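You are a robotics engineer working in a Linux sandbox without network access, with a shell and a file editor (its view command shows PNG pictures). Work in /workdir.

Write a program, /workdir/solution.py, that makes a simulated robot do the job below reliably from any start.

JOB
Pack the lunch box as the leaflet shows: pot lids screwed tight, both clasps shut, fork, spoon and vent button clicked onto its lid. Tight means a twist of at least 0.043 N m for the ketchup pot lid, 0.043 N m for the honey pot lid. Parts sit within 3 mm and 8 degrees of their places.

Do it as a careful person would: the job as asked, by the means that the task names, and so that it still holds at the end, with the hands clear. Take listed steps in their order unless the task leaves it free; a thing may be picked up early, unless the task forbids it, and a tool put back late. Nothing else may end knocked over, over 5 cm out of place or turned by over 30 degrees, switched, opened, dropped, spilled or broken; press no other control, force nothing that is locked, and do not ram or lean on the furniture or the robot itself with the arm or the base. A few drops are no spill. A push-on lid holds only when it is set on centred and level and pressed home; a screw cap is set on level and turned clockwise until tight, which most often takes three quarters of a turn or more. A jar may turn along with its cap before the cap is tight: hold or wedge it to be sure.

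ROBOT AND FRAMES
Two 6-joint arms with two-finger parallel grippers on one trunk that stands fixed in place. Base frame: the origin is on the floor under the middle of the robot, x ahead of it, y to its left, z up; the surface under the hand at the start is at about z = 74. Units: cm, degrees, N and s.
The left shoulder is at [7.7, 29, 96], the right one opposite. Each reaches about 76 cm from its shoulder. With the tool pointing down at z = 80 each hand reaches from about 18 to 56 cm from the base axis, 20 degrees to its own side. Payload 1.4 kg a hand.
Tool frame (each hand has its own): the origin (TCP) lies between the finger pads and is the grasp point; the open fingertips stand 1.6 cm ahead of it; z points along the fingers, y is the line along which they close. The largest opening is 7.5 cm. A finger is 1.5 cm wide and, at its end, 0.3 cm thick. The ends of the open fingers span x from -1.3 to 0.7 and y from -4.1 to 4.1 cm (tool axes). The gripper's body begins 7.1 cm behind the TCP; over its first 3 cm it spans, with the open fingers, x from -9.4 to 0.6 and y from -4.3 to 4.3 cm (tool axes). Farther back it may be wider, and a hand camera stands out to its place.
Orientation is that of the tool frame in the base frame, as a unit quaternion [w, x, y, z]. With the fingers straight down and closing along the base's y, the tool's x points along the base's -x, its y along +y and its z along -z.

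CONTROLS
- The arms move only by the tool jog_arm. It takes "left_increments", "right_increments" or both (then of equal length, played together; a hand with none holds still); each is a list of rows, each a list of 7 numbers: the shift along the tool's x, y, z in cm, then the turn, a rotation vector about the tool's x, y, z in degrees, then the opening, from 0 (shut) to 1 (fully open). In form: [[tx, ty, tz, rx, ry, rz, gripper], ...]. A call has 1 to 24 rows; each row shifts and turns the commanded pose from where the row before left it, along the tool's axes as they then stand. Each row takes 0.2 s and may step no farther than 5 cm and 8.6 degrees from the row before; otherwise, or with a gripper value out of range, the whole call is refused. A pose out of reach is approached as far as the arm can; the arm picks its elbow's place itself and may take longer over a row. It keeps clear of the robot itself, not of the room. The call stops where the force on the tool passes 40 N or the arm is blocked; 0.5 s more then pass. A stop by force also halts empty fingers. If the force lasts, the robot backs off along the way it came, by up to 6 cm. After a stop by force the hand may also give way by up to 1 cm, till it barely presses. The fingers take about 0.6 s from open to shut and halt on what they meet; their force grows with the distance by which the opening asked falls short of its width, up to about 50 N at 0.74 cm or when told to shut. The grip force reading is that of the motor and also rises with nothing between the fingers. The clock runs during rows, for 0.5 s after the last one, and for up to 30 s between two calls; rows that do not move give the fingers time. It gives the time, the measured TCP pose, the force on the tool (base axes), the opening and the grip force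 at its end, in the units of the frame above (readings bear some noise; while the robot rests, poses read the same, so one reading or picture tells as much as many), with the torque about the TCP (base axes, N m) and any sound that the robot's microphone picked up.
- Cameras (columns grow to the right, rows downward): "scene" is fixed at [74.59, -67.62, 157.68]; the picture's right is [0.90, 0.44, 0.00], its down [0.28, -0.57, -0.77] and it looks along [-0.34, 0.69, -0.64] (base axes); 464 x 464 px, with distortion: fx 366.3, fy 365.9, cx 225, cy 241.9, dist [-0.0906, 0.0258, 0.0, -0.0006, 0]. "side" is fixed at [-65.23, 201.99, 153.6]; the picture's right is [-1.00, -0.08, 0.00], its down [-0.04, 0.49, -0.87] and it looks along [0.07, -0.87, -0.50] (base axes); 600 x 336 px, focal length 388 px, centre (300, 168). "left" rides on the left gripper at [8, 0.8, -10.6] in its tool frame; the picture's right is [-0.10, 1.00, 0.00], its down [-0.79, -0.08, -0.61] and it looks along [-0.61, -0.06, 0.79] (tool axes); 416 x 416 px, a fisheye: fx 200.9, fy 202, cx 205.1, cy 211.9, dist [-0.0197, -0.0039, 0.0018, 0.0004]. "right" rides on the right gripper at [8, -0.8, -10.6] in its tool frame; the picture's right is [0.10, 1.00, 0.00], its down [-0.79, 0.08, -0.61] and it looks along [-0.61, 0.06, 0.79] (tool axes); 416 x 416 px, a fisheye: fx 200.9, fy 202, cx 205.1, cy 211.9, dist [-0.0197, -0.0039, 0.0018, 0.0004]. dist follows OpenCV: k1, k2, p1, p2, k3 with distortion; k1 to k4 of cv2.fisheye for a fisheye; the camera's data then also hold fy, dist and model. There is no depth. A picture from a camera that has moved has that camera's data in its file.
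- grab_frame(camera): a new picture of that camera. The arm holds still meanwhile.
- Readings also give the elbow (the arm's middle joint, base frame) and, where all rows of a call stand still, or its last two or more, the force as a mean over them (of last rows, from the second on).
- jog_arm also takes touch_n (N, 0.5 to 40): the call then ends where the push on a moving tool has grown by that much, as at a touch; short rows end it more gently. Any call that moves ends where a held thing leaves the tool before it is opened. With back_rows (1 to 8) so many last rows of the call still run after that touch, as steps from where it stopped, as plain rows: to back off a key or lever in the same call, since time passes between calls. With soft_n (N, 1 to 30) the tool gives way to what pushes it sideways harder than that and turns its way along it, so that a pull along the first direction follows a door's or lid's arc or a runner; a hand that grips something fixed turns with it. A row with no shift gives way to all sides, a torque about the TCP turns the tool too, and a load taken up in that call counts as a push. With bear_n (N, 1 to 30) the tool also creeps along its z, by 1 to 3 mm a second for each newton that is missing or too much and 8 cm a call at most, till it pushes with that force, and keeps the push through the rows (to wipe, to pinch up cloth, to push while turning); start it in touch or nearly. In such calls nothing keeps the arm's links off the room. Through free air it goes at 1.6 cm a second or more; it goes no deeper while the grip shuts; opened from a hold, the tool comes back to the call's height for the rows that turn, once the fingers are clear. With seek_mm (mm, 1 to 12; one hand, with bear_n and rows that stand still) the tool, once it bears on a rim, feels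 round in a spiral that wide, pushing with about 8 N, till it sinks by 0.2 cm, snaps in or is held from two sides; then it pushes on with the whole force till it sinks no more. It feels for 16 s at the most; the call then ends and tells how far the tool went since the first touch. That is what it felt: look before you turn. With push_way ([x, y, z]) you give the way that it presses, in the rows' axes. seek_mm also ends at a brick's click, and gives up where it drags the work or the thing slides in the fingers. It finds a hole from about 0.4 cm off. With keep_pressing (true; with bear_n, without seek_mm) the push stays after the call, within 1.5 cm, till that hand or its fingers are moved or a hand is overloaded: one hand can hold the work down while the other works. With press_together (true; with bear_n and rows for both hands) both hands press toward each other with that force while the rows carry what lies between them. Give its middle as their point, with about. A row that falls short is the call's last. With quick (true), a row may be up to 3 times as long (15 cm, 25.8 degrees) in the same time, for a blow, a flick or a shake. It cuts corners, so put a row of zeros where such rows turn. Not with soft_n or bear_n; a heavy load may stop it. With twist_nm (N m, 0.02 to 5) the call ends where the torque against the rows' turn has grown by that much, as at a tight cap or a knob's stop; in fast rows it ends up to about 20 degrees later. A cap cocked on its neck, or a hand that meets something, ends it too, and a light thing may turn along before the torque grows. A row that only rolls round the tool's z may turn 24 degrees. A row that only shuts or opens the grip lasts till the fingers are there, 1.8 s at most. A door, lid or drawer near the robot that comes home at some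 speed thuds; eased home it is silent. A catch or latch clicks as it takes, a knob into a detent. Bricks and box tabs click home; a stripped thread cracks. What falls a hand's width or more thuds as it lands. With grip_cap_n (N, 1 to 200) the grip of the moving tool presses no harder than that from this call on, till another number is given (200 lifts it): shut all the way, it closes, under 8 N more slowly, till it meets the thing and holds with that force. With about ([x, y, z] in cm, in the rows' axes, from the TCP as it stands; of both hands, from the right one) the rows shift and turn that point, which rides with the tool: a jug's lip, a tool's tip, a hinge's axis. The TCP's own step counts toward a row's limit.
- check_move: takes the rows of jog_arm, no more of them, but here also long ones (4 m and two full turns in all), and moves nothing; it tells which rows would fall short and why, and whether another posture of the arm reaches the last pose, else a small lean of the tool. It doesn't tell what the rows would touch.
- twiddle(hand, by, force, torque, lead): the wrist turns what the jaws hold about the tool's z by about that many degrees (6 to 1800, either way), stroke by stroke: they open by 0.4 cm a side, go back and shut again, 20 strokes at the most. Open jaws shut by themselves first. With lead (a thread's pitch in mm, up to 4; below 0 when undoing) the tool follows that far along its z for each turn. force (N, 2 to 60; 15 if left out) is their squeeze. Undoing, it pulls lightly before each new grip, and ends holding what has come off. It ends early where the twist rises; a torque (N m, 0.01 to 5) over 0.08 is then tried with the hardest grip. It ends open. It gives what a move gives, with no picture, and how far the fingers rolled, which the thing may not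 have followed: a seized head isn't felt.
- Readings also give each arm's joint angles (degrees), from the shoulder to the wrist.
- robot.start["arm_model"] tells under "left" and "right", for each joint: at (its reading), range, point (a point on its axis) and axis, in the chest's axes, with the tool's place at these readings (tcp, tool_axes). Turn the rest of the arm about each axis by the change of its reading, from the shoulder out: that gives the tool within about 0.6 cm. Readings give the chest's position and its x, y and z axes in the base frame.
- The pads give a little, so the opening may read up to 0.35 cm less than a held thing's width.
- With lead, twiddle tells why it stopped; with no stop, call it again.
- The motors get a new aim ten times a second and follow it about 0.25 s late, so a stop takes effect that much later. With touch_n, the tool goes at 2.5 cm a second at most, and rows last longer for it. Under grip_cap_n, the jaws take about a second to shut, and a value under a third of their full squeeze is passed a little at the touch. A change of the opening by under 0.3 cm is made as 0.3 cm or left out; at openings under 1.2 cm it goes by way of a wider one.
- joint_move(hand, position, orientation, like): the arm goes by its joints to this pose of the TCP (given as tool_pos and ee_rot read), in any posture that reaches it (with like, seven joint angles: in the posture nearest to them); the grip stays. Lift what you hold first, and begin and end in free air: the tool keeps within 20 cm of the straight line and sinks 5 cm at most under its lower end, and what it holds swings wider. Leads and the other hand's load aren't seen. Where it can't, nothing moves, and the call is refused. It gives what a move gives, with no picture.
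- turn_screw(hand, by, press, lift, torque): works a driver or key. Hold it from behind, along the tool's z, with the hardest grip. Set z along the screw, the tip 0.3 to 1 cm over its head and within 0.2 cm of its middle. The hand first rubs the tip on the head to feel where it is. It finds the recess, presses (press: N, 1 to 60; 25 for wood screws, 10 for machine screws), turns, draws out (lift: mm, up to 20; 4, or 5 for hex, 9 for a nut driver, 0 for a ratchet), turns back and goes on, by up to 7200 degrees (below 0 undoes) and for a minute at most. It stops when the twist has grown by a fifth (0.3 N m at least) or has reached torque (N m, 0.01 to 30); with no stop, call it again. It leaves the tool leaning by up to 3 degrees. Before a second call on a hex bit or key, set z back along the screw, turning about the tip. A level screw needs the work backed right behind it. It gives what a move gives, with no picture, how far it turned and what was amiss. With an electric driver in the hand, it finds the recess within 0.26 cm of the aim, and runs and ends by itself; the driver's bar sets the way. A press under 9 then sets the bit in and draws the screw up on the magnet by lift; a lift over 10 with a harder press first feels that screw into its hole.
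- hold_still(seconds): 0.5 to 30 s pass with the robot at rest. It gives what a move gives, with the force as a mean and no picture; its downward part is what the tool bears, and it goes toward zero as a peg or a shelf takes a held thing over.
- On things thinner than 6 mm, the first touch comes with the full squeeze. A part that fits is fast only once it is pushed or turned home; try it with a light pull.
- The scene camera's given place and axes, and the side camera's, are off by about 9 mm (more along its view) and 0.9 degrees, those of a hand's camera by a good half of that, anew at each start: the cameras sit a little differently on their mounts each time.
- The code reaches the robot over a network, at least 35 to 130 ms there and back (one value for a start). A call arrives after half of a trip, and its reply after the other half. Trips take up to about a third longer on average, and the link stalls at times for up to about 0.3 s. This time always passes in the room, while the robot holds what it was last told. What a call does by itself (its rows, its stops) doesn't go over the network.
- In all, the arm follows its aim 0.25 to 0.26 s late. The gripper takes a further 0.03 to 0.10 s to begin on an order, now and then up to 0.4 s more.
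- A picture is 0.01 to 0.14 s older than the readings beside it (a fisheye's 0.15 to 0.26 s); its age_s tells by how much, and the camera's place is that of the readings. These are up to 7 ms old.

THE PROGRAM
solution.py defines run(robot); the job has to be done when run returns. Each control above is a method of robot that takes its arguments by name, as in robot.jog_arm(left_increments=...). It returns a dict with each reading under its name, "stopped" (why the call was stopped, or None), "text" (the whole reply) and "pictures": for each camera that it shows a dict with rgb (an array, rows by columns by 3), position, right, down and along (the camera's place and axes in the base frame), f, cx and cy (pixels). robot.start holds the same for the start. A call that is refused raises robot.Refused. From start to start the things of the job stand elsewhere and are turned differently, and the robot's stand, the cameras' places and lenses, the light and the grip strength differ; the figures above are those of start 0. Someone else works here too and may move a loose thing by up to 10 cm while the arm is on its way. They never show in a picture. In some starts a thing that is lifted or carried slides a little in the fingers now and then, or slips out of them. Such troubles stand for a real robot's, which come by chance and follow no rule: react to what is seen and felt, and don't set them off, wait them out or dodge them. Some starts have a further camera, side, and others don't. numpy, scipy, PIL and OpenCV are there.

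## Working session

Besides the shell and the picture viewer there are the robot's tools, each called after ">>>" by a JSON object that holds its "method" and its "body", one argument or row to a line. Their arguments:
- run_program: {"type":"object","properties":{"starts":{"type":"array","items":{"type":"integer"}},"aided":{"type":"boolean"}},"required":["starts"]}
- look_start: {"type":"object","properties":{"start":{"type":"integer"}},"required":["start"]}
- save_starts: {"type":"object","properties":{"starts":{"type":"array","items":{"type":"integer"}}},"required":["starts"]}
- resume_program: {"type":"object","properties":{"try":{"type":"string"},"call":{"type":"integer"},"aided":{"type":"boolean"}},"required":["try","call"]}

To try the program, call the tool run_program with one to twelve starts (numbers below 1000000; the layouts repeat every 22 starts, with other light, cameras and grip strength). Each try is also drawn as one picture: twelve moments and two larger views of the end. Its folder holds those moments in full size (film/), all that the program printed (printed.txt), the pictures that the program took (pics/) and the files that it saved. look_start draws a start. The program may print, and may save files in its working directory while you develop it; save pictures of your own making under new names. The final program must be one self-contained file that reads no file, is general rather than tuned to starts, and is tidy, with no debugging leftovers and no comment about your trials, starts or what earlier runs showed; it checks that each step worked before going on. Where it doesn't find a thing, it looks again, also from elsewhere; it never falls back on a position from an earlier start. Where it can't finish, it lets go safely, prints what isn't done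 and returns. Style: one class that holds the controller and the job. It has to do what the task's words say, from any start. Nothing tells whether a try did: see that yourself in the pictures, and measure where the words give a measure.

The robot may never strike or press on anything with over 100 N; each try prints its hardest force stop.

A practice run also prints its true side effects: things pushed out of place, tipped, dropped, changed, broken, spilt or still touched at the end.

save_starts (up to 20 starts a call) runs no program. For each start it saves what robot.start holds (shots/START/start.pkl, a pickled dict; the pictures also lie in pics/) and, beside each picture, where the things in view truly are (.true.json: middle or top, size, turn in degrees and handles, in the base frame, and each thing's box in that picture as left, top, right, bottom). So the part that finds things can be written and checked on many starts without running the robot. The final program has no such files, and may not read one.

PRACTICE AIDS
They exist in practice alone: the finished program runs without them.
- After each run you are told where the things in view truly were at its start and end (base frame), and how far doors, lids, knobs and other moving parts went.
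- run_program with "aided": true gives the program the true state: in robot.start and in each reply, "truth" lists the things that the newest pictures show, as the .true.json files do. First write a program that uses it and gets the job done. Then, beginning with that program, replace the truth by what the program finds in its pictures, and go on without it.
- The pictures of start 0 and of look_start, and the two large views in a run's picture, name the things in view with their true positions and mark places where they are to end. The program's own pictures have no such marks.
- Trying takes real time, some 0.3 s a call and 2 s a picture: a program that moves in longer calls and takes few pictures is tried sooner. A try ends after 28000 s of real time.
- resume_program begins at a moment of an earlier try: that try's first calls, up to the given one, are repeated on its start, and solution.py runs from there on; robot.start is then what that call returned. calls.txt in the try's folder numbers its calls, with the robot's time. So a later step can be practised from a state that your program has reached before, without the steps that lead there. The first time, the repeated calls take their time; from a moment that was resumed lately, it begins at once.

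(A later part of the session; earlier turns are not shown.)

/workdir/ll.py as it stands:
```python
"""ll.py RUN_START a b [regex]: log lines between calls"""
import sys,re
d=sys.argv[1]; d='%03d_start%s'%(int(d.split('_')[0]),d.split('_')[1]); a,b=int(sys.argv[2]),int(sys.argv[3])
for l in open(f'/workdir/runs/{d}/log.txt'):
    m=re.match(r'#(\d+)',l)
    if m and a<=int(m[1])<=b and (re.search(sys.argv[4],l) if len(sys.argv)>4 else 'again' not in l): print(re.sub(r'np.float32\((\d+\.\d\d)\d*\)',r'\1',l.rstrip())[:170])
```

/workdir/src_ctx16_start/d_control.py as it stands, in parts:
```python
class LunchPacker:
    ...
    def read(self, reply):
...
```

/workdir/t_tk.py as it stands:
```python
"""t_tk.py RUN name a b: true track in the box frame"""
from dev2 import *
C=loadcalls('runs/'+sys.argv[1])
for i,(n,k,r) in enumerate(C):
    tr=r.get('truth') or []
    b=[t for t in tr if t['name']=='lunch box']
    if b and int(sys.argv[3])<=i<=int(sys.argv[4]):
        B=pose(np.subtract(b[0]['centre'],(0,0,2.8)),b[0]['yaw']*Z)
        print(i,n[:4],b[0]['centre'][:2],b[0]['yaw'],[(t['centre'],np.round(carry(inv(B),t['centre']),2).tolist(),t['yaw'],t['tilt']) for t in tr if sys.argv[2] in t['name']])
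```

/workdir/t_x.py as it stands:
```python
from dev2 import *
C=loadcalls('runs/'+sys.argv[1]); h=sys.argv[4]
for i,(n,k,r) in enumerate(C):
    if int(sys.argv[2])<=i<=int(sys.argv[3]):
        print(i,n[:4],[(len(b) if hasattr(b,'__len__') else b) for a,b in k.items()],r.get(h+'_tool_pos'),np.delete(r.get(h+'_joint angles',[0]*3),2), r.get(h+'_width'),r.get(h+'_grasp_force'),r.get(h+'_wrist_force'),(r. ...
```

```bash
cd /workdir; grep -h '!!' runs/056_start*/log.txt | sed 's/#[0-9]* //' | cut -c1-120 | sort | uniq -c | sort -rn | head
```

```text
     12 !! ['heard: click'] 
      2 !! ['heard: click, click'] 
```

```bash
cd /workdir && grep -h "END \(vent\|spoon\|fork\)" runs/05[2346]_start*/log.txt | cut -d' ' -f3- | sort | cut -c1-120
```

```text
fork 0.08 [-.02 -.01 .06 .26 .08 .01] [0.01 4.39 6.20 .00 .00]
fork 0.09 [-.00 -.03 .06 .09 .10 .03] [-.02 4.36 6.20 .00 .00]
fork 0.09 [-.01 -.01 .02 .23 .25 -.04] [0.01 4.31 6.20 .00 .00]
fork 0.12 [-.03 -.02 .05 .42 .06 -.02] [-.08 4.30 6.20 .00 .00]
fork 0.14 [0.03 -.02 .07 .75 .59 .05] [0.04 4.44 6.20 .00 .00]
fork 0.16 [-.02 -.02 .09 -.13 .45 .10] [-.00 4.35 6.20 .00 .00]
fork 0.16 [0.01 -.03 .09 .84 .02 .13] [0.03 4.25 6.20 .00 .00]
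fork 0.17 [0.01 -.02 .07 .39 .34 .07] [0.07 4.41 6.20 .00 .00]
fork 0.21 [-.00 -.02 .07 .88 .26 -.02] [-.08 4.35 6.20 .00 .00]
fork 0.21 [0.02 -.00 .04 1.02 .76 .07] [-.03 4.26 6.20 .00 .00]
fork 0.21 [0.04 -.00 .10 -.49 .04 .26] [0.00 4.50 6.20 1.00 .00]
fork 0.21 [0.04 -.02 .05 .71 .68 -.06] [0.05 4.34 6.20 .00 .00]
fork 0.21 [0.05 .03 .06 -.74 1.31 .02] [0.08 4.50 6.20 .00 .00]
fork 0.23 [-.04 .01 .02 -1.32 .61 -.16] [-.04 4.49 6.20 .00 .00]
fork 0.24 [0.01 -.03 .07 .77 .14 -.05] [-.00 4.35 6.20 1.00 .00]
fork 0.25 [0.02 -.02 .08 .14 .14 .15] [0.00 4.34 6.20 1.00 .00]
fork 0.27 [-.02 -.03 .09 .59 .29 .27] [-.08 4.30 6.20 .00 .00]
fork 0.27 [0.05 .03 .01 -1.23 .96 -.00] [0.04 4.47 6.20 .00 .00]
fork 0.28 [0.04 -.02 .08 1.69 .94 .06] [0.00 4.40 6.20 .00 .00]
fork 0.29 [-.03 -.03 .09 1.66 .41 .01] [-.03 4.32 6.20 .00 .00]
fork 0.29 [0.06 -.02 .05 1.57 .18 .34] [0.07 4.31 6.20 .00 .00]
fork 0.33 [0.03 .02 -.02 -.57 .08 -.34] [0.04 4.44 6.20 .00 .00]
fork 0.33 [0.04 .02 -.01 -1.40 1.42 .00] [-.02 4.57 6.20 .00 .00]
fork 0.36 [0.01 -.01 .08 2.49 .54 .23] [-.02 4.32 6.20 .00 .00]
fork 0.37 [0.06 -.01 .12 .86 .40 .31] [0.10 4.46 6.20 1.00 .00]
fork 0.38 [0.01 -.02 .05 2.65 .28 -.07] [0.03 4.32 6.20 .00 .00]
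fork 0.96 [-.11 -.00 -.12 .05 .81 .09] [-.12 4.44 6.20 .00 .00]
fork 1.28 [0.08 .00 -.18 -2.53 1.16 -.12] [0.04 4.44 6.20 .00 .00]
spoon 0.13 [-.04 .01 .04 .18 .60 -.01]
spoon 0.15 [-.02 -.03 .03 .37 .29 .28]
spoon 0.17 [0.02 -.00 .03 1.09 .47 -.10]
spoon 0.19 [-.04 -.01 .01 -.56 .74 .04]
spoon 0.20 [0.02 -.04 .05 -1.14 .83 -.02] [0.15 -4.36 6.20 .00 .00]
spoon 0.22 [-.05 .01 .05 .88 .52 -.07] [0.02 -4.39 6.20 .00 .00]
spoon 0.22 [-.06 .01 .06 -.27 .10 -.28] [-.08 -4.30 6.20 -1.00 .00]
spoon 0.23 [-.05 -.01 -.03 -.57 .57 .32]
spoon 0.24 [-.05 -.00 -.04 .25 .50 -.04]
spoon 0.25 [-.03 -.01 -.01 .17 .95 .03] [0.03 -4.40 6.20 .00 .00]
spoon 0.26 [-.02 -.01 .03 1.22 1.16 -.35]
spoon 0.27 [-.04 -.05 .00 -.48 .30 -.20]
spoon 0.28 [-.02 -.01 .01 -.69 .91 -.00] [0.14 -4.38 6.20 .00 .00]
spoon 0.30 [-.03 -.01 .00 .11 1.00 .01]
spoon 0.32 [-.02 .02 .10 -2.18 .54 -.34]
spoon 0.32 [-.03 -.01 -.02 -.01 1.03 .00]
spoon 0.34 [-.02 .02 .10 -.14 .56 -.00]
spoon 0.35 [-.07 -.03 .04 -.82 .85 -.48] [0.08 -4.45 6.20 .00 .00]
spoon 0.39 [-.05 -.01 -.01 .91 1.13 .02]
spoon 0.40 [-.04 .00 .05 2.25 .88 .09] [0.06 -4.31 6.20 1.00 .00]
spoon 0.41 [-.05 .00 -.02 .02 1.13 -.07]
spoon 0.42 [-.05 -.01 -.02 -.44 .76 .11]
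spoon 0.43 [-.04 -.02 -.02 .27 .88 .12] [0.10 -4.40 6.20 1.00 .00]
spoon 0.43 [0.01 -.03 -.02 .18 .36 .05] [0.08 -4.50 6.20 .00 .00]
spoon 0.45 [-.04 -.03 -.03 -1.19 .44 -.13] [0.05 -4.48 6.20 -1.00 .00]
spoon 0.47 [-.05 -.01 -.05 -.71 .48 .07] [0.08 -4.40 6.20 .00 .00]
spoon 0.59 [-.06 -.01 -.05 -.48 .62 .07]
spoon 0.67 [0.00 -.03 -.07 -.72 .44 -.04] [-.01 -4.39 6.20 .00 .00]
spoon 0.77 [0.01 -.01 -.11 -1.64 .19 .22] [-.05 -4.40 6.20 .00 .00]
spoon 1.05 [0.28 -.08 .01 -.48 .32 .14] [0.30 -4.49 6.20 .00 .00]
spoon 1.17 [-.31 .09 .06 -2.05 .73 .13]
vent button 0.10 [0.00 -.02 .05 -.27 .64 .69] [-8.00 -.04 6.20 162.0 .00]
vent button 0.14 [0.02 -.02 .06 .27 -.16 -.31]
vent button 0.15 [0.04 -.02 .04 .09 -.27 .97]
vent button 0.16 [0.00 -.00 .07 1.00 -.52 .55]
vent button 0.18 [-.02 -.01 .05 -.39 1.22 -1.33]
vent button 0.19 [-.03 -.03 .07 -.98 .91 1.03]
vent button 0.19 [0.03 .03 -.01 .29 .67 .06]
vent button 0.20 [0.04 .00 .04 -.68 1.00 -.36]
vent button 0.21 [0.03 -.01 .05 -1.14 .98 .27] [-8.00 .00 6.20 97.0 .00]
vent button 0.22 [0.01 -.05 .10 -1.14 .54 1.25]
vent button 0.22 [0.03 -.04 .03 -.67 .25 .28]
vent button 0.23 [-.02 .01 .02 .38 .90 -2.02]
vent button 0.23 [0.03 -.02 .08 -1.14 .54 -.42]
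vent button 0.24 [0.02 -.01 .01 .86 .93 .40] [-7.98 -.04 6.20 103.0 .00]
vent button 0.24 [0.02 .05 .07 -.13 -.23 -.46]
vent button 0.24 [0.05 -.03 .10 -1.11 -.13 -.84]
vent button 0.24 [0.06 .03 .03 .33 -.68 .26]
vent button 0.25 [-.00 .02 -.01 -.43 .64 1.04] [-8.08 .03 6.20 101.0 .00]
vent button 0.26 [0.01 .00 -.01 1.07 1.14 1.12]
vent button 0.29 [0.02 -.03 .10 -.72 .16 -.67]
vent button 0.29 [0.03 -.01 .09 1.49 .86 .92]
vent button 0.31 [0.03 .01 .01 1.14 -1.85 .48]
vent button 0.32 [0.02 .01 .01 -.56 -1.83 -.02]
vent button 0.32 [0.04 -.02 -.00 -.82 -.10 .82]
vent button 0.39 [0.06 -.02 -.03 -2.10 .08 -1.09]
vent button 0.43 [0.11 .05 .12 1.11 -1.36 .19]
vent button 0.50 [-.08 .05 .17 -.72 1.30 .45] [-8.08 .02 6.20 74.0 .00]
vent button 0.62 [0.13 .03 -.06 1.26 .06 -1.26]
vent button 0.91 [0.12 -.07 -.11 -.19 -1.44 -.43] [-8.10 .01 6.20 75.0 .00]
vent button 1.00 [0.15 .12 -.13 2.99 -.54 1.17] [-8.08 .03 6.20 62.0 .00]
```

```bash
cd /workdir && grep -l "END spoon 1.17" runs/05*/log.txt; for f in runs/056_start47/log.txt $(grep -l "END spoon 1.17" runs/05*/log.txt); do echo $f; grep -B12 -m1 "END spoon 1\.\(05\|17\)" $f | cut -c1-170; done; python ll.py 56_47 733 1200 'TROUB|END|SAVED|PLAN|box at' 2>/dev/null | cut -c1-150 | head -30
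```

```text
runs/054_start39/log.txt
runs/056_start47/log.txt
#956 aligned [-.03 .17 1.07 1.95 .80 .09]
#960 sunk [0.09 -.09 .43 .01 .06 .11]
#966 measure spoon [-.01 .00 -.00 .15 -.21 -.05] 0.82 0.25
#971 aligned [-.09 .33 1.39 1.53 -.02 .02]
#975 sunk [0.09 -.04 .53 -1.16 -1.15 .05]
#981 measure spoon [-.00 -.00 -.02 .31 .24 -.03] 0.83 0.24
#988 aligned [-.12 .33 1.45 2.03 .10 .03]
#992 sunk [0.27 -.06 .06 -.72 -1.19 .06]
#993 press [-.37 -.11 -.53 -.43 .91 .20] [0.16 .42 30.5]
#994 put [0.27 -.07 .04 -.75 -1.21 .06] 120.09 1.50
#999 inspect spoon [0.28 -.09 .01 -.48 .32 .14] 0.92 0.25 (np.float32(0.7349113), np.float32(310.8675))
#999 inspect spoon [0.28 -.09 .01 -.48 .32 .14] 0.92 0.25 (np.float32(0.65973526), np.float32(312.05478))
#999 END spoon 1.05 [0.28 -.08 .01 -.48 .32 .14] [0.30 -4.49 6.20 .00 .00]
runs/054_start39/log.txt
#830 PLAN spoon right 0.99 14.00 1.50
#833 locate spoon [-.05 .01 -.01 -.17 -.44 -.11] 0.20 1.00 0.25
#837 down [-.03 -.07 -.01 .01 .01 -.11]
#838 picked [-.03 -.09 .03 .02 -.02 -.05] 1.22 28.50
#841 measure spoon [-.01 .01 -.05 .02 .22 .49] 1.00 0.32
#845 measure spoon [0.03 -.00 .01 .37 -.10 -.43] 0.91 0.26
#853 aligned [0.12 -.13 1.32 -.95 -.77 .16]
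#857 sunk [-.33 .12 .02 .09 .85 .15]
#858 press [-.47 -.27 -1.02 -1.13 1.30 .21] [-2.40 -.90 26.9]
#859 put [-.35 .11 -.02 .10 .95 .17] 67.37 1.50
#864 inspect spoon [-.32 .07 .06 -2.05 .73 .13] 0.96 0.33 (np.float32(0.7511261), np.float32(292.18805))
#864 inspect spoon [-.32 .07 .06 -2.05 .73 .13] 0.96 0.33 (np.float32(0.81384814), np.float32(463.0796))
#864 END spoon 1.17 [-.31 .09 .06 -2.05 .73 .13]
#733 TROUBLE the box is not where it was seen_box:1725 < sighted:1829 < bring:1972 < click:2114 < put:1936
#796 PLAN vent button left 0.56 0.00 0.72
#814 TROUBLE the fingers do not get down beside the vent button pick:1806 < fetch:1906 < put:1930 < pack:1921 < attempt:2221
#862 TROUBLE the box is not where it was seen_box:1725 < look_again:1314 < attempt:2220
#908 PLAN vent button left 0.43 0.00 0.75
#933 END vent button 0.91 [0.12 -.07 -.11 -.19 -1.44 -.43] [-8.10 .01 6.20 75.0 .00]
#933 SAVED spoon
#933 PLAN spoon right 0.45 0.00 1.50
#999 END spoon 1.05 [0.28 -.08 .01 -.48 .32 .14] [0.30 -4.49 6.20 .00 .00]
#1000 PLAN spoon right 0.45 0.00 1.24
#1056 END spoon 0.28 [-.02 -.01 .01 -.69 .91 -.00] [0.14 -4.38 6.20 .00 .00]
#1056 SAVED fork
#1056 TROUBLE the fork is out of reach allowed_plan:1770 < approach:1776 < pick:1794 < fetch:1906 < put:1930
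#1057 TROUBLE the fork is out of reach allowed_plan:1770 < approach:1776 < pick:1794 < fetch:1906 < put:1930
#1103 TROUBLE the fork is out of reach allowed_plan:1770 < approach:1776 < pick:1794 < fetch:1906 < put:1930
#1149 TROUBLE the fork is out of reach allowed_plan:1770 < approach:1776 < pick:1794 < fetch:1906 < put:1930
#1195 TROUBLE the fork is out of reach allowed_plan:1770 < approach:1776 < pick:1794 < fetch:1906 < put:1930
```

```bash
cd /workdir && python ll.py 56_52 230 700 'TROUB|END|SAVED|PLAN|box at|GOAL|!!|picked|down' 2>/dev/null | cut -c1-170 | head -70
```

```text
#235 down [-.10 .05 -.04 .17 .36 -.01]
#236 picked [-.06 .04 -.04 .21 .21 .01] 4.13 15.60
#252 END ice pack 0.25 [0.01 .07 .12 .68 -1.35 -.16] [-7.78 .12 .40 .00 .00]
#252 SAVED bread
#252 PLAN bread right 0.71 14.00 1.50
#260 down [0.03 .08 .12 .08 -.21 .16]
#261 picked [-.00 .10 .06 .04 -.13 .20] 3.29 2.00
#277 END bread 0.39 [0.06 .00 .10 -.77 .24 .40] [-7.79 .02 1.80 -180.0 .00]
#277 SAVED bread
#277 PLAN bread right 1.74 14.00 0.15
#286 down [-.01 .06 .08 -.05 .28 -.13]
#287 picked [0.02 .05 .08 -.09 .20 -.14] 3.31 1.10
#305 END bread 0.27 [-.03 .06 .10 -1.63 -1.02 .04] [-7.89 .03 3.40 .00 .00] [-7.79 .02 1.80 -180.0 .00]
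#305 SAVED purple cup
#305 PLAN purple cup right 1.31 0.00 1.30
#313 down [0.07 .05 .03 .10 -.10 .15]
#315 picked [0.06 .03 .05 .12 -.02 .11] 4.56 6.00
#344 END purple cup 0.69 [-.06 .18 .02 .42 .56 .72] [-.14 -3.42 .40 -31.0 .00]
#344 SAVED pink cup
#344 PLAN pink cup right 1.75 14.00 1.50
#351 down [0.02 .15 .13 .25 .19 -.05]
#353 picked [0.01 .15 .16 .25 .18 -.05] 4.73 4.60
#372 END pink cup 1.33 [0.01 .37 .12 .46 -.59 -1.43] [-.08 3.96 .40 -52.0 .00]
#372 PLAN pink cup right 3.19 14.00 0.11
#374 PLAN pink cup right 4.16 7.00 0.10
#376 TROUBLE the pink cup is out of reach allowed_plan:1770 < approach:1776 < pick:1794 < fetch:1906 < put:1930
#378 PLAN pink cup left 5.09 14.74 0.11
#391 TROUBLE the fingers do not get down beside the pink cup pick:1806 < set_aside:1857 < fetch:1905 < put:1930 < pack:1921
#439 GOAL [38.9 1.59] -83.63
#439 SAVED box
#439 PLAN pink cup left 2.82 7.00 0.11
#441 TROUBLE the pink cup is out of reach allowed_plan:1770 < approach:1776 < pick:1794 < fetch:1906 < put:1930
#489 PLAN pink cup right 4.77 13.00 0.13
#507 down [-.14 -.18 -.52 -1.20 .48 -.06]
#510 picked [-.02 -.03 -.44 -1.04 .11 -.08] 1.85 6.30
#510 TROUBLE the fingers missed the pink cup pick:1812 < set_aside:1857 < fetch:1905 < put:1930 < pack:1921
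#559 PLAN pink cup right 4.34 13.00 0.21
#561 TROUBLE the pink cup is out of reach allowed_plan:1770 < approach:1776 < pick:1794 < set_aside:1857 < fetch:1905
#609 SAVED cheese
#610 PLAN cheese left 0.89 0.00 1.50
#619 down [0.17 -.14 .24 -.54 .42 .05]
#620 picked [0.13 -.07 .25 -.36 .50 .06] 3.12 2.70
#661 END cheese 0.71 [-.06 .19 .06 .87 -.17 .08] [-.10 -3.40 .80 125.0 .00]
#661 SAVED tomato
#661 PLAN tomato right 0.95 14.00 1.50
#670 down [0.07 .07 .07 .02 -.15 .13]
#671 picked [0.03 .06 .03 -.01 -.01 .07] 2.78 5.00
#687 END tomato 1.37 [-.26 .29 .26 -.42 -.02 .71] [-.17 3.83 .70 25.0 8.00]
#687 SAVED honey pot
#687 PLAN honey pot right 0.41 0.00 1.50
#693 down [0.11 -.11 .08 -.05 -.13 -.11]
#694 picked [0.11 -.10 .08 .02 -.12 -.10] 4.01 11.60
```

```bash
cd /workdir && cat > t_ck.py <<'E'
import glob,re,sys
for r in sys.argv[1:]:
  for d in sorted(glob.glob(f'runs/{int(r):03d}_start*')):
    L=open(d+'/log.txt').read().split('\n'); buf=[]
    for l in L:
        m=re.match(r'#(\d+) (sunk|put|press) \[(.*?)\]',l)
        if m:
            v=m[3].split(); buf.append(m[2][:2]+'('+' '.join(v[:3] if m[2]!='press' else v[2:3])+')')
        m=re.match(r'#(\d+) END (.*?) ([\d.]+) \[(.*?)\](.*)',l)
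        if m:
            if m[2] in('spoon','fork','vent button'): print(d[5:8]+d[14:],m[2][:4],' '.join(buf[-5:]),'END',' '.join(m[4].split()[:3]))
            buf=[]
E
python t_ck.py 54 56 | sort -k2,2
```

```text
05438 fork su(0.09 -.04 .22) pr(-1.22) pu(0.08 -.13 .09) END 0.04 -.00 .10
05439 fork su(0.17 .18 .22) pr(-1.07) pu(0.11 .17 .00) END 0.05 .03 .01
05440 fork su(0.03 -.04 .23) pr(-1.70) pu(0.08 -.11 .03) END 0.03 -.02 .07
05441 fork su(-.13 -.11 .19) pr(-1.09) pu(-.12 -.09 .08) END -.03 -.02 .05
05442 fork su(-.09 -.10 .19) pr(-1.22) pu(-.06 -.11 .08) END 0.01 -.03 .09
05443 fork su(0.29 .08 .22) pr(-.81) pu(0.14 -.02 .08) END 0.05 .03 .06
05444 fork su(-.20 -.10 .19) pr(-.91) pu(-.18 -.07 .08) END -.02 -.02 .09
05445 fork su(0.05 -.11 .56) su(0.00 .04 .29) pr(-1.13) pu(-.01 -.03 .13) END 0.01 -.02 .05
05646 fork su(-.02 -.10 .47) su(0.07 -.02 .23) pr(-1.26) pu(-.00 -.12 .06) END 0.04 -.02 .08
05648 fork su(-.09 -.07 .15) pr(-1.00) pu(-.08 -.08 .03) END -.02 -.01 .06
05649 fork su(0.05 .04 .13) pr(-.70) pu(-.03 .03 .01) END -.04 .01 .02
05650 fork su(-.09 -.12 .53) su(-.16 -.08 .15) pr(-1.40) pu(-.03 -.03 -.01) END -.00 -.03 .06
05651 fork su(-.03 .13 .09) pr(-.90) pu(-.09 .15 -.05) END -.11 -.00 -.12
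05652 fork su(-.02 -.06 .60) su(0.01 .06 .30) pr(-1.00) pu(0.07 .11 .10) END 0.01 -.01 .08
05653 fork su(-.10 .16 .27) pr(-.93) pu(-.11 .16 .20) END 0.08 .00 -.18
05438 spoo su(0.14 -.16 .52) su(0.05 -.12 .20) pr(-.96) pu(0.11 -.16 .03) END -.04 -.02 -.02
05439 spoo su(-.04 .00 .26) pr(-1.24) pu(-.06 .04 .00) END -.02 .02 .10
05439 spoo su(-.33 .12 .02) pr(-1.02) pu(-.35 .11 -.02) END -.31 .09 .06
05440 spoo su(-.09 -.05 .13) pr(-1.00) pu(-.05 -.03 -.07) END 0.02 -.04 .05
05441 spoo su(0.08 .12 .58) su(-.06 -.07 .17) pr(-.75) pu(-.03 -.07 .09) END 0.01 -.03 -.02
05442 spoo su(0.06 -.09 .22) pr(-1.11) pu(0.05 -.16 -.01) END -.06 -.01 -.05
05443 spoo su(0.09 -.14 .48) su(-.01 .02 .24) pr(-1.11) pu(-.18 .10 .04) END -.06 .01 .06
05444 spoo su(0.09 .00 .25) pr(-.97) pu(0.08 -.04 .02) END -.04 -.03 -.03
05445 spoo su(0.08 -.05 .52) su(0.15 -.04 .30) pr(-.95) pu(0.18 -.03 .05) END -.05 -.01 -.02
05646 spoo su(0.07 -.00 .27) pr(-.77) pu(0.09 -.05 .04) END -.03 -.01 .00
05647 spoo su(0.03 -.08 .46) su(0.07 -.17 .52) su(0.23 .13 .27) pr(-.74) pu(0.06 .08 .09) END -.02 -.01 .01
05647 spoo su(0.09 -.09 .43) su(0.09 -.04 .53) su(0.27 -.06 .06) pr(-.53) pu(0.27 -.07 .04) END 0.28 -.08 .01
05648 spoo su(-.06 -.05 .12) pr(-.85) pu(-.08 -.13 -.08) END 0.00 -.03 -.07
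05649 spoo su(-.05 .03 .22) pr(-.86) pu(-.06 .07 .07) END -.04 .01 .04
05650 spoo su(0.04 -.03 .26) pr(-.77) pu(0.04 -.07 .09) END -.05 -.01 -.01
05651 spoo su(-.04 .04 .20) pr(-.99) pu(-.02 .11 -.06) END -.02 -.01 .03
05652 spoo su(0.07 .03 .27) pr(-.67) pu(0.09 -.00 .07) END -.05 .00 -.02
05653 spoo su(-.06 .02 .15) pr(-1.17) pu(-.04 .09 .01) END 0.02 -.00 .03
05438 vent su(-.02 -.02 .16) pr(-.75) pu(-.02 -.01 .00) END 0.03 -.01 .05
05439 vent su(0.09 .04 .02) pr(-.44) pu(0.12 -.03 -.08) END 0.04 -.02 .04
05440 vent su(0.01 -.05 .14) pr(-1.25) pu(-.01 -.09 -.21) END 0.05 -.03 .10
05441 vent su(-.05 -.06 .10) pr(-.84) pu(-.11 -.09 -.28) END 0.00 -.02 .05
05442 vent su(-.04 -.09 -.07) pr(-.86) pu(-.09 -.17 -.27) END -.03 -.03 .07
05443 vent su(-.12 .03 .15) pr(-1.38) pu(-.18 .08 -.51) END 0.03 .01 .01
05444 vent su(0.05 .01 .04) pr(-.70) pu(-.01 .06 -.18) END 0.00 -.00 .07
05445 vent su(-.14 -.25 -.25) pr(-1.63) pu(-.02 -.40 -.83) END 0.01 -.05 .10
05646 vent su(0.02 -.05 .12) pr(-1.03) pu(0.05 -.11 -.03) END -.02 .01 .02
05647 vent su(-.07 .03 .11) pr(-.93) pu(-.08 -.00 .02) END 0.12 -.07 -.11
05647 vent su(0.03 .01 -.00) pr(-.84) pu(0.08 .02 -.09) END 0.15 .12 -.13
05648 vent su(-.02 -.04 .03) pr(-.86) pu(-.12 -.05 -.33) END 0.02 -.01 .01
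05649 vent su(-.09 .36 .82) su(0.08 .18 .22) pr(-.44) pu(0.13 .11 .03) END 0.04 -.02 -.00
05650 vent su(-.08 -.05 .09) pr(-.72) pu(-.07 -.04 .02) END 0.02 -.02 .06
05651 vent su(0.02 .18 .09) pr(-1.00) pu(-.04 .14 -.03) END 0.06 .03 .03
05652 vent su(-.08 -.07 .15) pr(-.53) pu(-.03 -.07 -.00) END -.02 -.01 .05
05653 vent su(0.04 .11 .08) pr(-1.04) pu(0.17 .11 -.36) END 0.11 .05 .12
```

```bash
cd /workdir && python t_tk.py 056_start52 "lunch box" 360 620 2>/dev/null | cut -c1-140 | head -20;  python t_tk.py 056_start52 "bread" 360 620 2>/dev/null | cut -c1-160 | head -12; python ll.py 56_52 372 395 2>/dev/null | cut -c1-170; python t_x.py 056_start52 360 372 right 2>/dev/null | cut -c1-200
```

```text
360 jog_ [39.7, -4.0] -81.0 [([39.7, -4.0, 77.6], [0.0, 0.0, 2.8], -81.0, 0), ([54.1, 20.3, 76.0], [-21.75, 18.02, 1.2], -20.0, 2)]
361 grab [39.7, -4.0] -81.0 [([39.7, -4.0, 77.6], [0.0, 0.0, 2.8], -81.0, 0), ([54.1, 20.3, 76.0], [-21.75, 18.02, 1.2], -20.0, 2)]
362 jog_ [39.7, -4.0] -81.0 [([39.7, -4.0, 77.6], [0.0, 0.0, 2.8], -81.0, 0), ([54.1, 20.3, 76.0], [-21.75, 18.02, 1.2], -20.0, 2)]
363 jog_ [39.7, -4.0] -81.0 [([39.7, -4.0, 77.6], [0.0, 0.0, 2.8], -81.0, 0), ([54.1, 20.3, 76.0], [-21.75, 18.02, 1.2], -20.0, 2)]
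364 jog_ [39.7, -4.0] -81.0 [([39.7, -4.0, 77.6], [0.0, 0.0, 2.8], -81.0, 0), ([54.1, 20.3, 76.0], [-21.75, 18.02, 1.2], -20.0, 2)]
365 jog_ [39.7, -4.0] -81.0 [([39.7, -4.0, 77.6], [0.0, 0.0, 2.8], -81.0, 0), ([54.1, 20.3, 76.0], [-21.75, 18.02, 1.2], -20.0, 2)]
366 jog_ [39.7, -4.0] -81.0 [([39.7, -4.0, 77.6], [0.0, 0.0, 2.8], -81.0, 0), ([54.1, 20.3, 76.0], [-21.75, 18.02, 1.2], -20.0, 2)]
367 jog_ [39.7, -4.0] -81.0 [([39.7, -4.0, 77.6], [0.0, 0.0, 2.8], -81.0, 0), ([54.1, 20.3, 76.0], [-21.75, 18.02, 1.2], -20.0, 2)]
368 jog_ [39.7, -4.0] -81.0 [([39.7, -4.0, 77.6], [0.0, 0.0, 2.8], -81.0, 0), ([54.1, 20.3, 76.0], [-21.75, 18.02, 1.2], -20.0, 2)]
369 jog_ [39.7, -4.0] -81.0 [([39.7, -4.0, 77.6], [0.0, 0.0, 2.8], -81.0, 0), ([54.1, 20.3, 76.0], [-21.75, 18.02, 1.2], -20.0, 2)]
370 grab [39.7, -4.0] -81.0 [([39.7, -4.0, 77.6], [0.0, 0.0, 2.8], -81.0, 0), ([54.1, 20.3, 76.0], [-21.75, 18.02, 1.2], -20.0, 2)]
371 jog_ [39.7, -4.0] -81.0 [([39.7, -4.0, 77.6], [0.0, 0.0, 2.8], -81.0, 0), ([54.1, 20.3, 76.0], [-21.75, 18.02, 1.2], -20.0, 2)]
372 grab [39.7, -4.0] -81.0 [([39.7, -4.0, 77.6], [0.0, 0.0, 2.8], -81.0, 0), ([54.1, 20.3, 76.0], [-21.75, 18.02, 1.2], -20.0, 2)]
373 jog_ [39.7, -4.0] -81.0 [([39.7, -4.0, 77.6], [0.0, 0.0, 2.8], -81.0, 0), ([54.1, 20.3, 76.0], [-21.75, 18.02, 1.2], -20.0, 2)]
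374 grab [39.7, -4.0] -81.0 [([39.7, -4.0, 77.6], [0.0, 0.0, 2.8], -81.0, 0), ([54.1, 20.3, 76.0], [-21.75, 18.02, 1.2], -20.0, 2)]
375 jog_ [39.7, -4.0] -81.0 [([39.7, -4.0, 77.6], [0.0, 0.0, 2.8], -81.0, 0), ([54.1, 20.3, 76.0], [-21.75, 18.02, 1.2], -20.0, 2)]
376 grab [39.7, -4.0] -81.0 [([39.7, -4.0, 77.6], [0.0, 0.0, 2.8], -81.0, 0), ([54.1, 20.3, 76.0], [-21.75, 18.02, 1.2], -20.0, 2)]
377 jog_ [39.7, -4.0] -81.0 [([39.7, -4.0, 77.6], [0.0, 0.0, 2.8], -81.0, 0), ([54.1, 20.3, 76.0], [-21.75, 18.02, 1.2], -20.0, 2)]
378 jog_ [39.7, -4.0] -81.0 [([39.7, -4.0, 77.6], [0.0, 0.0, 2.8], -81.0, 0), ([54.1, 20.3, 76.0], [-21.75, 18.02, 1.2], -20.0, 2)]
379 jog_ [39.7, -4.0] -81.0 [([39.7, -4.0, 77.6], [0.0, 0.0, 2.8], -81.0, 0), ([54.1, 20.3, 76.0], [-21.75, 18.02, 1.2], -20.0, 2)]
360 jog_ [39.7, -4.0] -81.0 [([38.5, 3.8, 79.0], [-7.89, 0.03, 4.2], -81.0, 0), ([38.5, 3.7, 77.4], [-7.79, 0.02, 2.6], 99.0, 0)]
361 grab [39.7, -4.0] -81.0 [([38.5, 3.8, 79.0], [-7.89, 0.03, 4.2], -81.0, 0), ([38.5, 3.7, 77.4], [-7.79, 0.02, 2.6], 99.0, 0)]
362 jog_ [39.7, -4.0] -81.0 [([38.5, 3.8, 79.0], [-7.89, 0.03, 4.2], -81.0, 0), ([38.5, 3.7, 77.4], [-7.79, 0.02, 2.6], 99.0, 0)]
363 jog_ [39.7, -4.0] -81.0 [([38.5, 3.8, 79.0], [-7.89, 0.03, 4.2], -81.0, 0), ([38.5, 3.7, 77.4], [-7.79, 0.02, 2.6], 99.0, 0)]
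364 jog_ [39.7, -4.0] -81.0 [([38.5, 3.8, 79.0], [-7.89, 0.03, 4.2], -81.0, 0), ([38.5, 3.7, 77.4], [-7.79, 0.02, 2.6], 99.0, 0)]
365 jog_ [39.7, -4.0] -81.0 [([38.5, 3.8, 79.0], [-7.89, 0.03, 4.2], -81.0, 0), ([38.5, 3.7, 77.4], [-7.79, 0.02, 2.6], 99.0, 0)]
366 jog_ [39.7, -4.0] -81.0 [([38.5, 3.8, 79.0], [-7.89, 0.03, 4.2], -81.0, 0), ([38.5, 3.7, 77.4], [-7.79, 0.02, 2.6], 99.0, 0)]
367 jog_ [39.7, -4.0] -81.0 [([38.5, 3.8, 79.0], [-7.89, 0.03, 4.2], -81.0, 0), ([38.5, 3.7, 77.4], [-7.79, 0.02, 2.6], 99.0, 0)]
368 jog_ [39.7, -4.0] -81.0 [([38.5, 3.8, 79.0], [-7.89, 0.03, 4.2], -81.0, 0), ([38.5, 3.7, 77.4], [-7.79, 0.02, 2.6], 99.0, 0)]
369 jog_ [39.7, -4.0] -81.0 [([38.5, 3.8, 79.0], [-7.89, 0.03, 4.2], -81.0, 0), ([38.5, 3.7, 77.4], [-7.79, 0.02, 2.6], 99.0, 0)]
370 grab [39.7, -4.0] -81.0 [([38.5, 3.8, 79.0], [-7.89, 0.03, 4.2], -81.0, 0), ([38.5, 3.7, 77.4], [-7.79, 0.02, 2.6], 99.0, 0)]
371 jog_ [39.7, -4.0] -81.0 [([38.5, 3.8, 79.0], [-7.89, 0.03, 4.2], -81.0, 0), ([38.5, 3.7, 77.4], [-7.79, 0.02, 2.6], 99.0, 0)]
#372 inspect pink cup [0.02 .38 .12 .46 -.59 -1.43] 0.86 0.36 (0.98, 354.89)
#372 inspect pink cup [0.02 .38 .12 .46 -.59 -1.43] 0.86 0.36 (0.92, 239.01)
#372 END pink cup 1.33 [0.01 .37 .12 .46 -.59 -1.43] [-.08 3.96 .40 -52.0 .00]
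#372 PLAN pink cup right 3.19 14.00 0.11
#374 inspect pink cup [0.00 .04 .04 -.00 -.11 -.28] 0.82 0.35 (0.97, 326.85)
#374 PLAN pink cup right 4.16 7.00 0.10
#376 inspect pink cup [-.02 -.01 .03 .20 -.07 .39] 0.83 0.32 (0.98, 355.54)
#376 TROUBLE the pink cup is out of reach allowed_plan:1770 < approach:1776 < pick:1794 < fetch:1906 < put:1930
#378 PLAN pink cup left 5.09 14.74 0.11
#380 inspect pink cup [0.01 -.08 .01 -.01 .01 1.63] 0.87 0.35 (0.97, 269.95)
#391 TROUBLE the fingers do not get down beside the pink cup pick:1806 < set_aside:1857 < fetch:1905 < put:1930 < pack:1921
360 jog_ [2] [43.68, -4.35, 79.44] [34.2 51.2 72.7 48.2 95.9 23.9] 4.7 4.5 [0.1, 0.1, -0.1] 
361 grab [5] None [0 0] None None None 
362 jog_ [2] [43.7, -4.37, 79.44] [34.2 51.2 72.7 48.2 95.9 23.9] 4.7 4.5 [1.2, -0.6, 0.2] 
363 jog_ [2] [43.73, -4.42, 79.43] [34.2 51.1 72.7 48.2 96.3 23.9] 4.7 3.9 [1.1, -0.5, -0.5] 
364 jog_ [2] [43.72, -4.43, 79.4] [34.2 51.2 72.7 48.2 96.3 23.9] 4.7 4.0 [-1.9, -1.8, 1.4] 
365 jog_ [2] [43.61, -4.49, 79.01] [34.2 51.7 72.7 48.2 96.3 23.9] 4.7 4.5 [-0.8, -0.8, 1.9] 
366 jog_ [2] [43.6, -4.49, 79.01] [34.2 51.7 72.7 48.2 96.3 23.9] 4.7 4.4 [-0.3, 0.4, 2.0] 
367 jog_ [3] [43.56, -4.5, 79.02] [34.2 51.8 72.5 48.5 96.3 23.9] 4.7 4.4 [-3.7, -3.2, -0.3] 
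368 jog_ [3] [43.67, -4.46, 79.03] [34.2 51.7 72.7 48.  96.3 23.9] 5.81 0.0 [2.9, 0.8, 0.4] 
369 jog_ [200, 6] [43.18, -4.35, 83.55] [34.6 47.8 69.2 55.8 96.3 24.2] 5.81 0.2 [-0.2, -0.6, -3.1] 
370 grab [5] None [0 0] None None None 
371 jog_ [18] [43.6, -5.31, 84.52] [ 33.7  48.6  65.3  64.   78.8 -55. ] 5.81 0.0 [4.4, 3.3, -0.1] 
372 grab [5] None [0 0] None None None 
```

```bash
cd /workdir && cat src/g_survey.py | sed -n 60,154p; cat build.py ex/all.py mkr.sh
```

```text
            self.placed(view)
        return len(missed) < len(views) / 3

    def box_moved(self, views):
        """Whether some view shows the box elsewhere than the others; the more surveys it takes, the more leniently."""
        fits = [fit([(self.placed(view), self.box_bodies())], self.box.T, self.box_doubt(view)[1], (5, 3, 2, 2)) for view in views]
        self.note("agree", *["%d/%d" % (found.support * 100, found.length) for found in fits])
        return any(found.length > 60 and found.support < 0.6 - 0.13 * self.surveys for found in fits)

    def overview(self, arm):
        """Pictures of the table from high over the arm's side of it."""
        side, views = SIDE[arm.hand], []
        for x, y, turn, pitch in ((34, 40, -10, 0), (51, 43, -15, 14), (54, 28, 0, 18), (47, 10, 0, 14), (35, 10, 10, 0)):
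            place = (x, y * side, 97)
            self.glide(arm, self.within_reach(arm, pose(place, self.over(arm, place, turn * side, pitch)), 45))
            views.append(self.look(arm))
        return views

    def circle_box(self, arm):
        """Pictures of the box from postures as different as may be."""
        views = []
        for distance, turn, pitch in ((25, -45, 20), (21, 10, 24), (28, 60, 8), (23, -5, 2)):
            T = self.vantage(arm, self.box.T[:3, 3] + 3 * Z, distance, turn * SIDE[arm.hand], pitch)
            self.glide(arm, self.within_reach(arm, moved(T, max(86 - T[2, 3], 0) * Z), 45))
            views.append(self.look(arm))
        return views

    def sweep_mat(self, arm):
        """Pictures of the arm's half of the mat from nearer by, from other places each time."""
        views, side = [], SIDE[arm.hand]
        shift = (0, 5, -5)[self.sweeps // 2 % 3]
        self.sweeps += 1
        for along, ahead in ((37, 9), (21, 9), (5, 9), (5, -9), (21, -9), (37, -9)):
            point = self.mat[:3, 3] + rot((heading(self.mat) - 90) * Z) @ (ahead, side * (along + shift), 1)
            T = self.vantage(arm, point, 22, 4 * shift * side, 4 + 0.7 * max(point[0] - 38, 0))
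            T = moved(T, (max(ROBOT_FRONT + 6 - T[0, 3], 0), 0, max(87 - T[2, 3], 0)))
            self.glide(arm, self.within_reach(arm, T, 45))
            views.append(self.look(arm))
        self.glide(arm, self.home(arm))
        return views

    def survey(self):
        """Calibrates both arms and finds the mat, the box and the parts."""
        self.send(*[self.route(arm, [self.home(arm)], 4.5) for arm in self.arms])
        wide, near, spots = [], [], []
        self.surveys += 1
        for arm in self.arms[::-1]:
            views = self.overview(arm)
            self.balance(arm, views)
            wide += views
            self.box.T = self.spot_box(views)
            if self.box.T is None:
                raise LookupError("the box is not to be seen")
            spots.append(self.box.T[:3, 3])
            near += self.circle_box(arm)
            self.glide(arm, self.home(arm))
        self.box.T = pose(np.mean(spots, 0), self.box.T[:3, :3])
        if not self.calibrate(wide + near) or self.box_moved(wide + near):
            raise LookupError("the pictures of the box do not agree")
        self.find_mat(wide + near)
        if self.ring_end(wide + near) < 0:
            self.box.T = self.box.T @ pose(turn=180 * Z)
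        near = self.sweep_mat(self.arms[0]) + self.sweep_mat(self.arms[1])
        if self.box_moved(near):
            raise LookupError("the box has been moved")
        parts = [thing(step.name, None) for step in STEPS]
        missing = self.search(parts, wide + near)
        if missing:
            raise LookupError("not to be seen: " + ", ".join(part.name for part in missing))
        first, second = (part.T for part in parts if part.name == "divider")
        self.parts = parts + [thing("rack", pose((*(first + second)[:2, 3] / 2, MAT), heading(first) * Z))]

    def look_again(self):
        """Finds the box and the loose parts anew, after something has moved."""
        views = []
        for arm in self.arms:
            views += self.overview(arm) + self.sweep_mat(arm)
        nearest = sorted(views, key=lambda view: norm(view.T[:3, 3] - self.box.T[:3, 3]))[:4]
        spot = self.spot_box(views) if self.sight_box(nearest[0]) is None else None
        if spot is not None:
            self.box.T = pose(spot[:3, 3], (heading(self.box.T) + wrapped(heading(spot) - heading(self.box.T), 180)) * Z)
            self.loosen_box()
        for view in nearest:
            self.seen_box(view)
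        for part in self.search([part for part in self.loose() if part.name != "rack"], views):
            self.note("missing", part.name, part.T[:3, 3])
            local = inv(self.box.T) @ part.T
            if part.step and beside("box", local[:3, 3]) < 0:
                part.packed = pose((*local[:2, 3], part.step.place[2, 3]), heading(local) * Z)

    def named(self, name):
        return [part for part in self.parts if part.name == name]

    def loose(self):
        return [part for part in self.parts if part.packed is None]
#!/usr/bin/env python3
import sys,glob
s='\n\n'.join(open(f).read().strip('\n')+'\n' for f in sorted(glob.glob('/workdir/src/[a-d]_*.py')))
s+=''.join('\n'+open(f).read().strip('\n')+'\n' for f in sorted(glob.glob('/workdir/src/[e-y]_*.py')))
s+='\n\n'+'\n\n'.join(open(f).read() for f in (['/workdir/ex/rec.py']+sys.argv[1:] if sys.argv[1:] else ['/workdir/src/z_run.py']))
open('/workdir/solution.py','w').write(s); compile(s,'solution.py','exec'); print(len(s.splitlines()),'lines')
@guarded
def run(p):
    QUIET[0]=True; p.run()
#!/bin/bash
# mkr.sh RUN N : build a resume program
sed "s/RUN/$1/; s/NN/$2/" ex/r.py > /tmp/r.py; ./build.py /tmp/r.py
```

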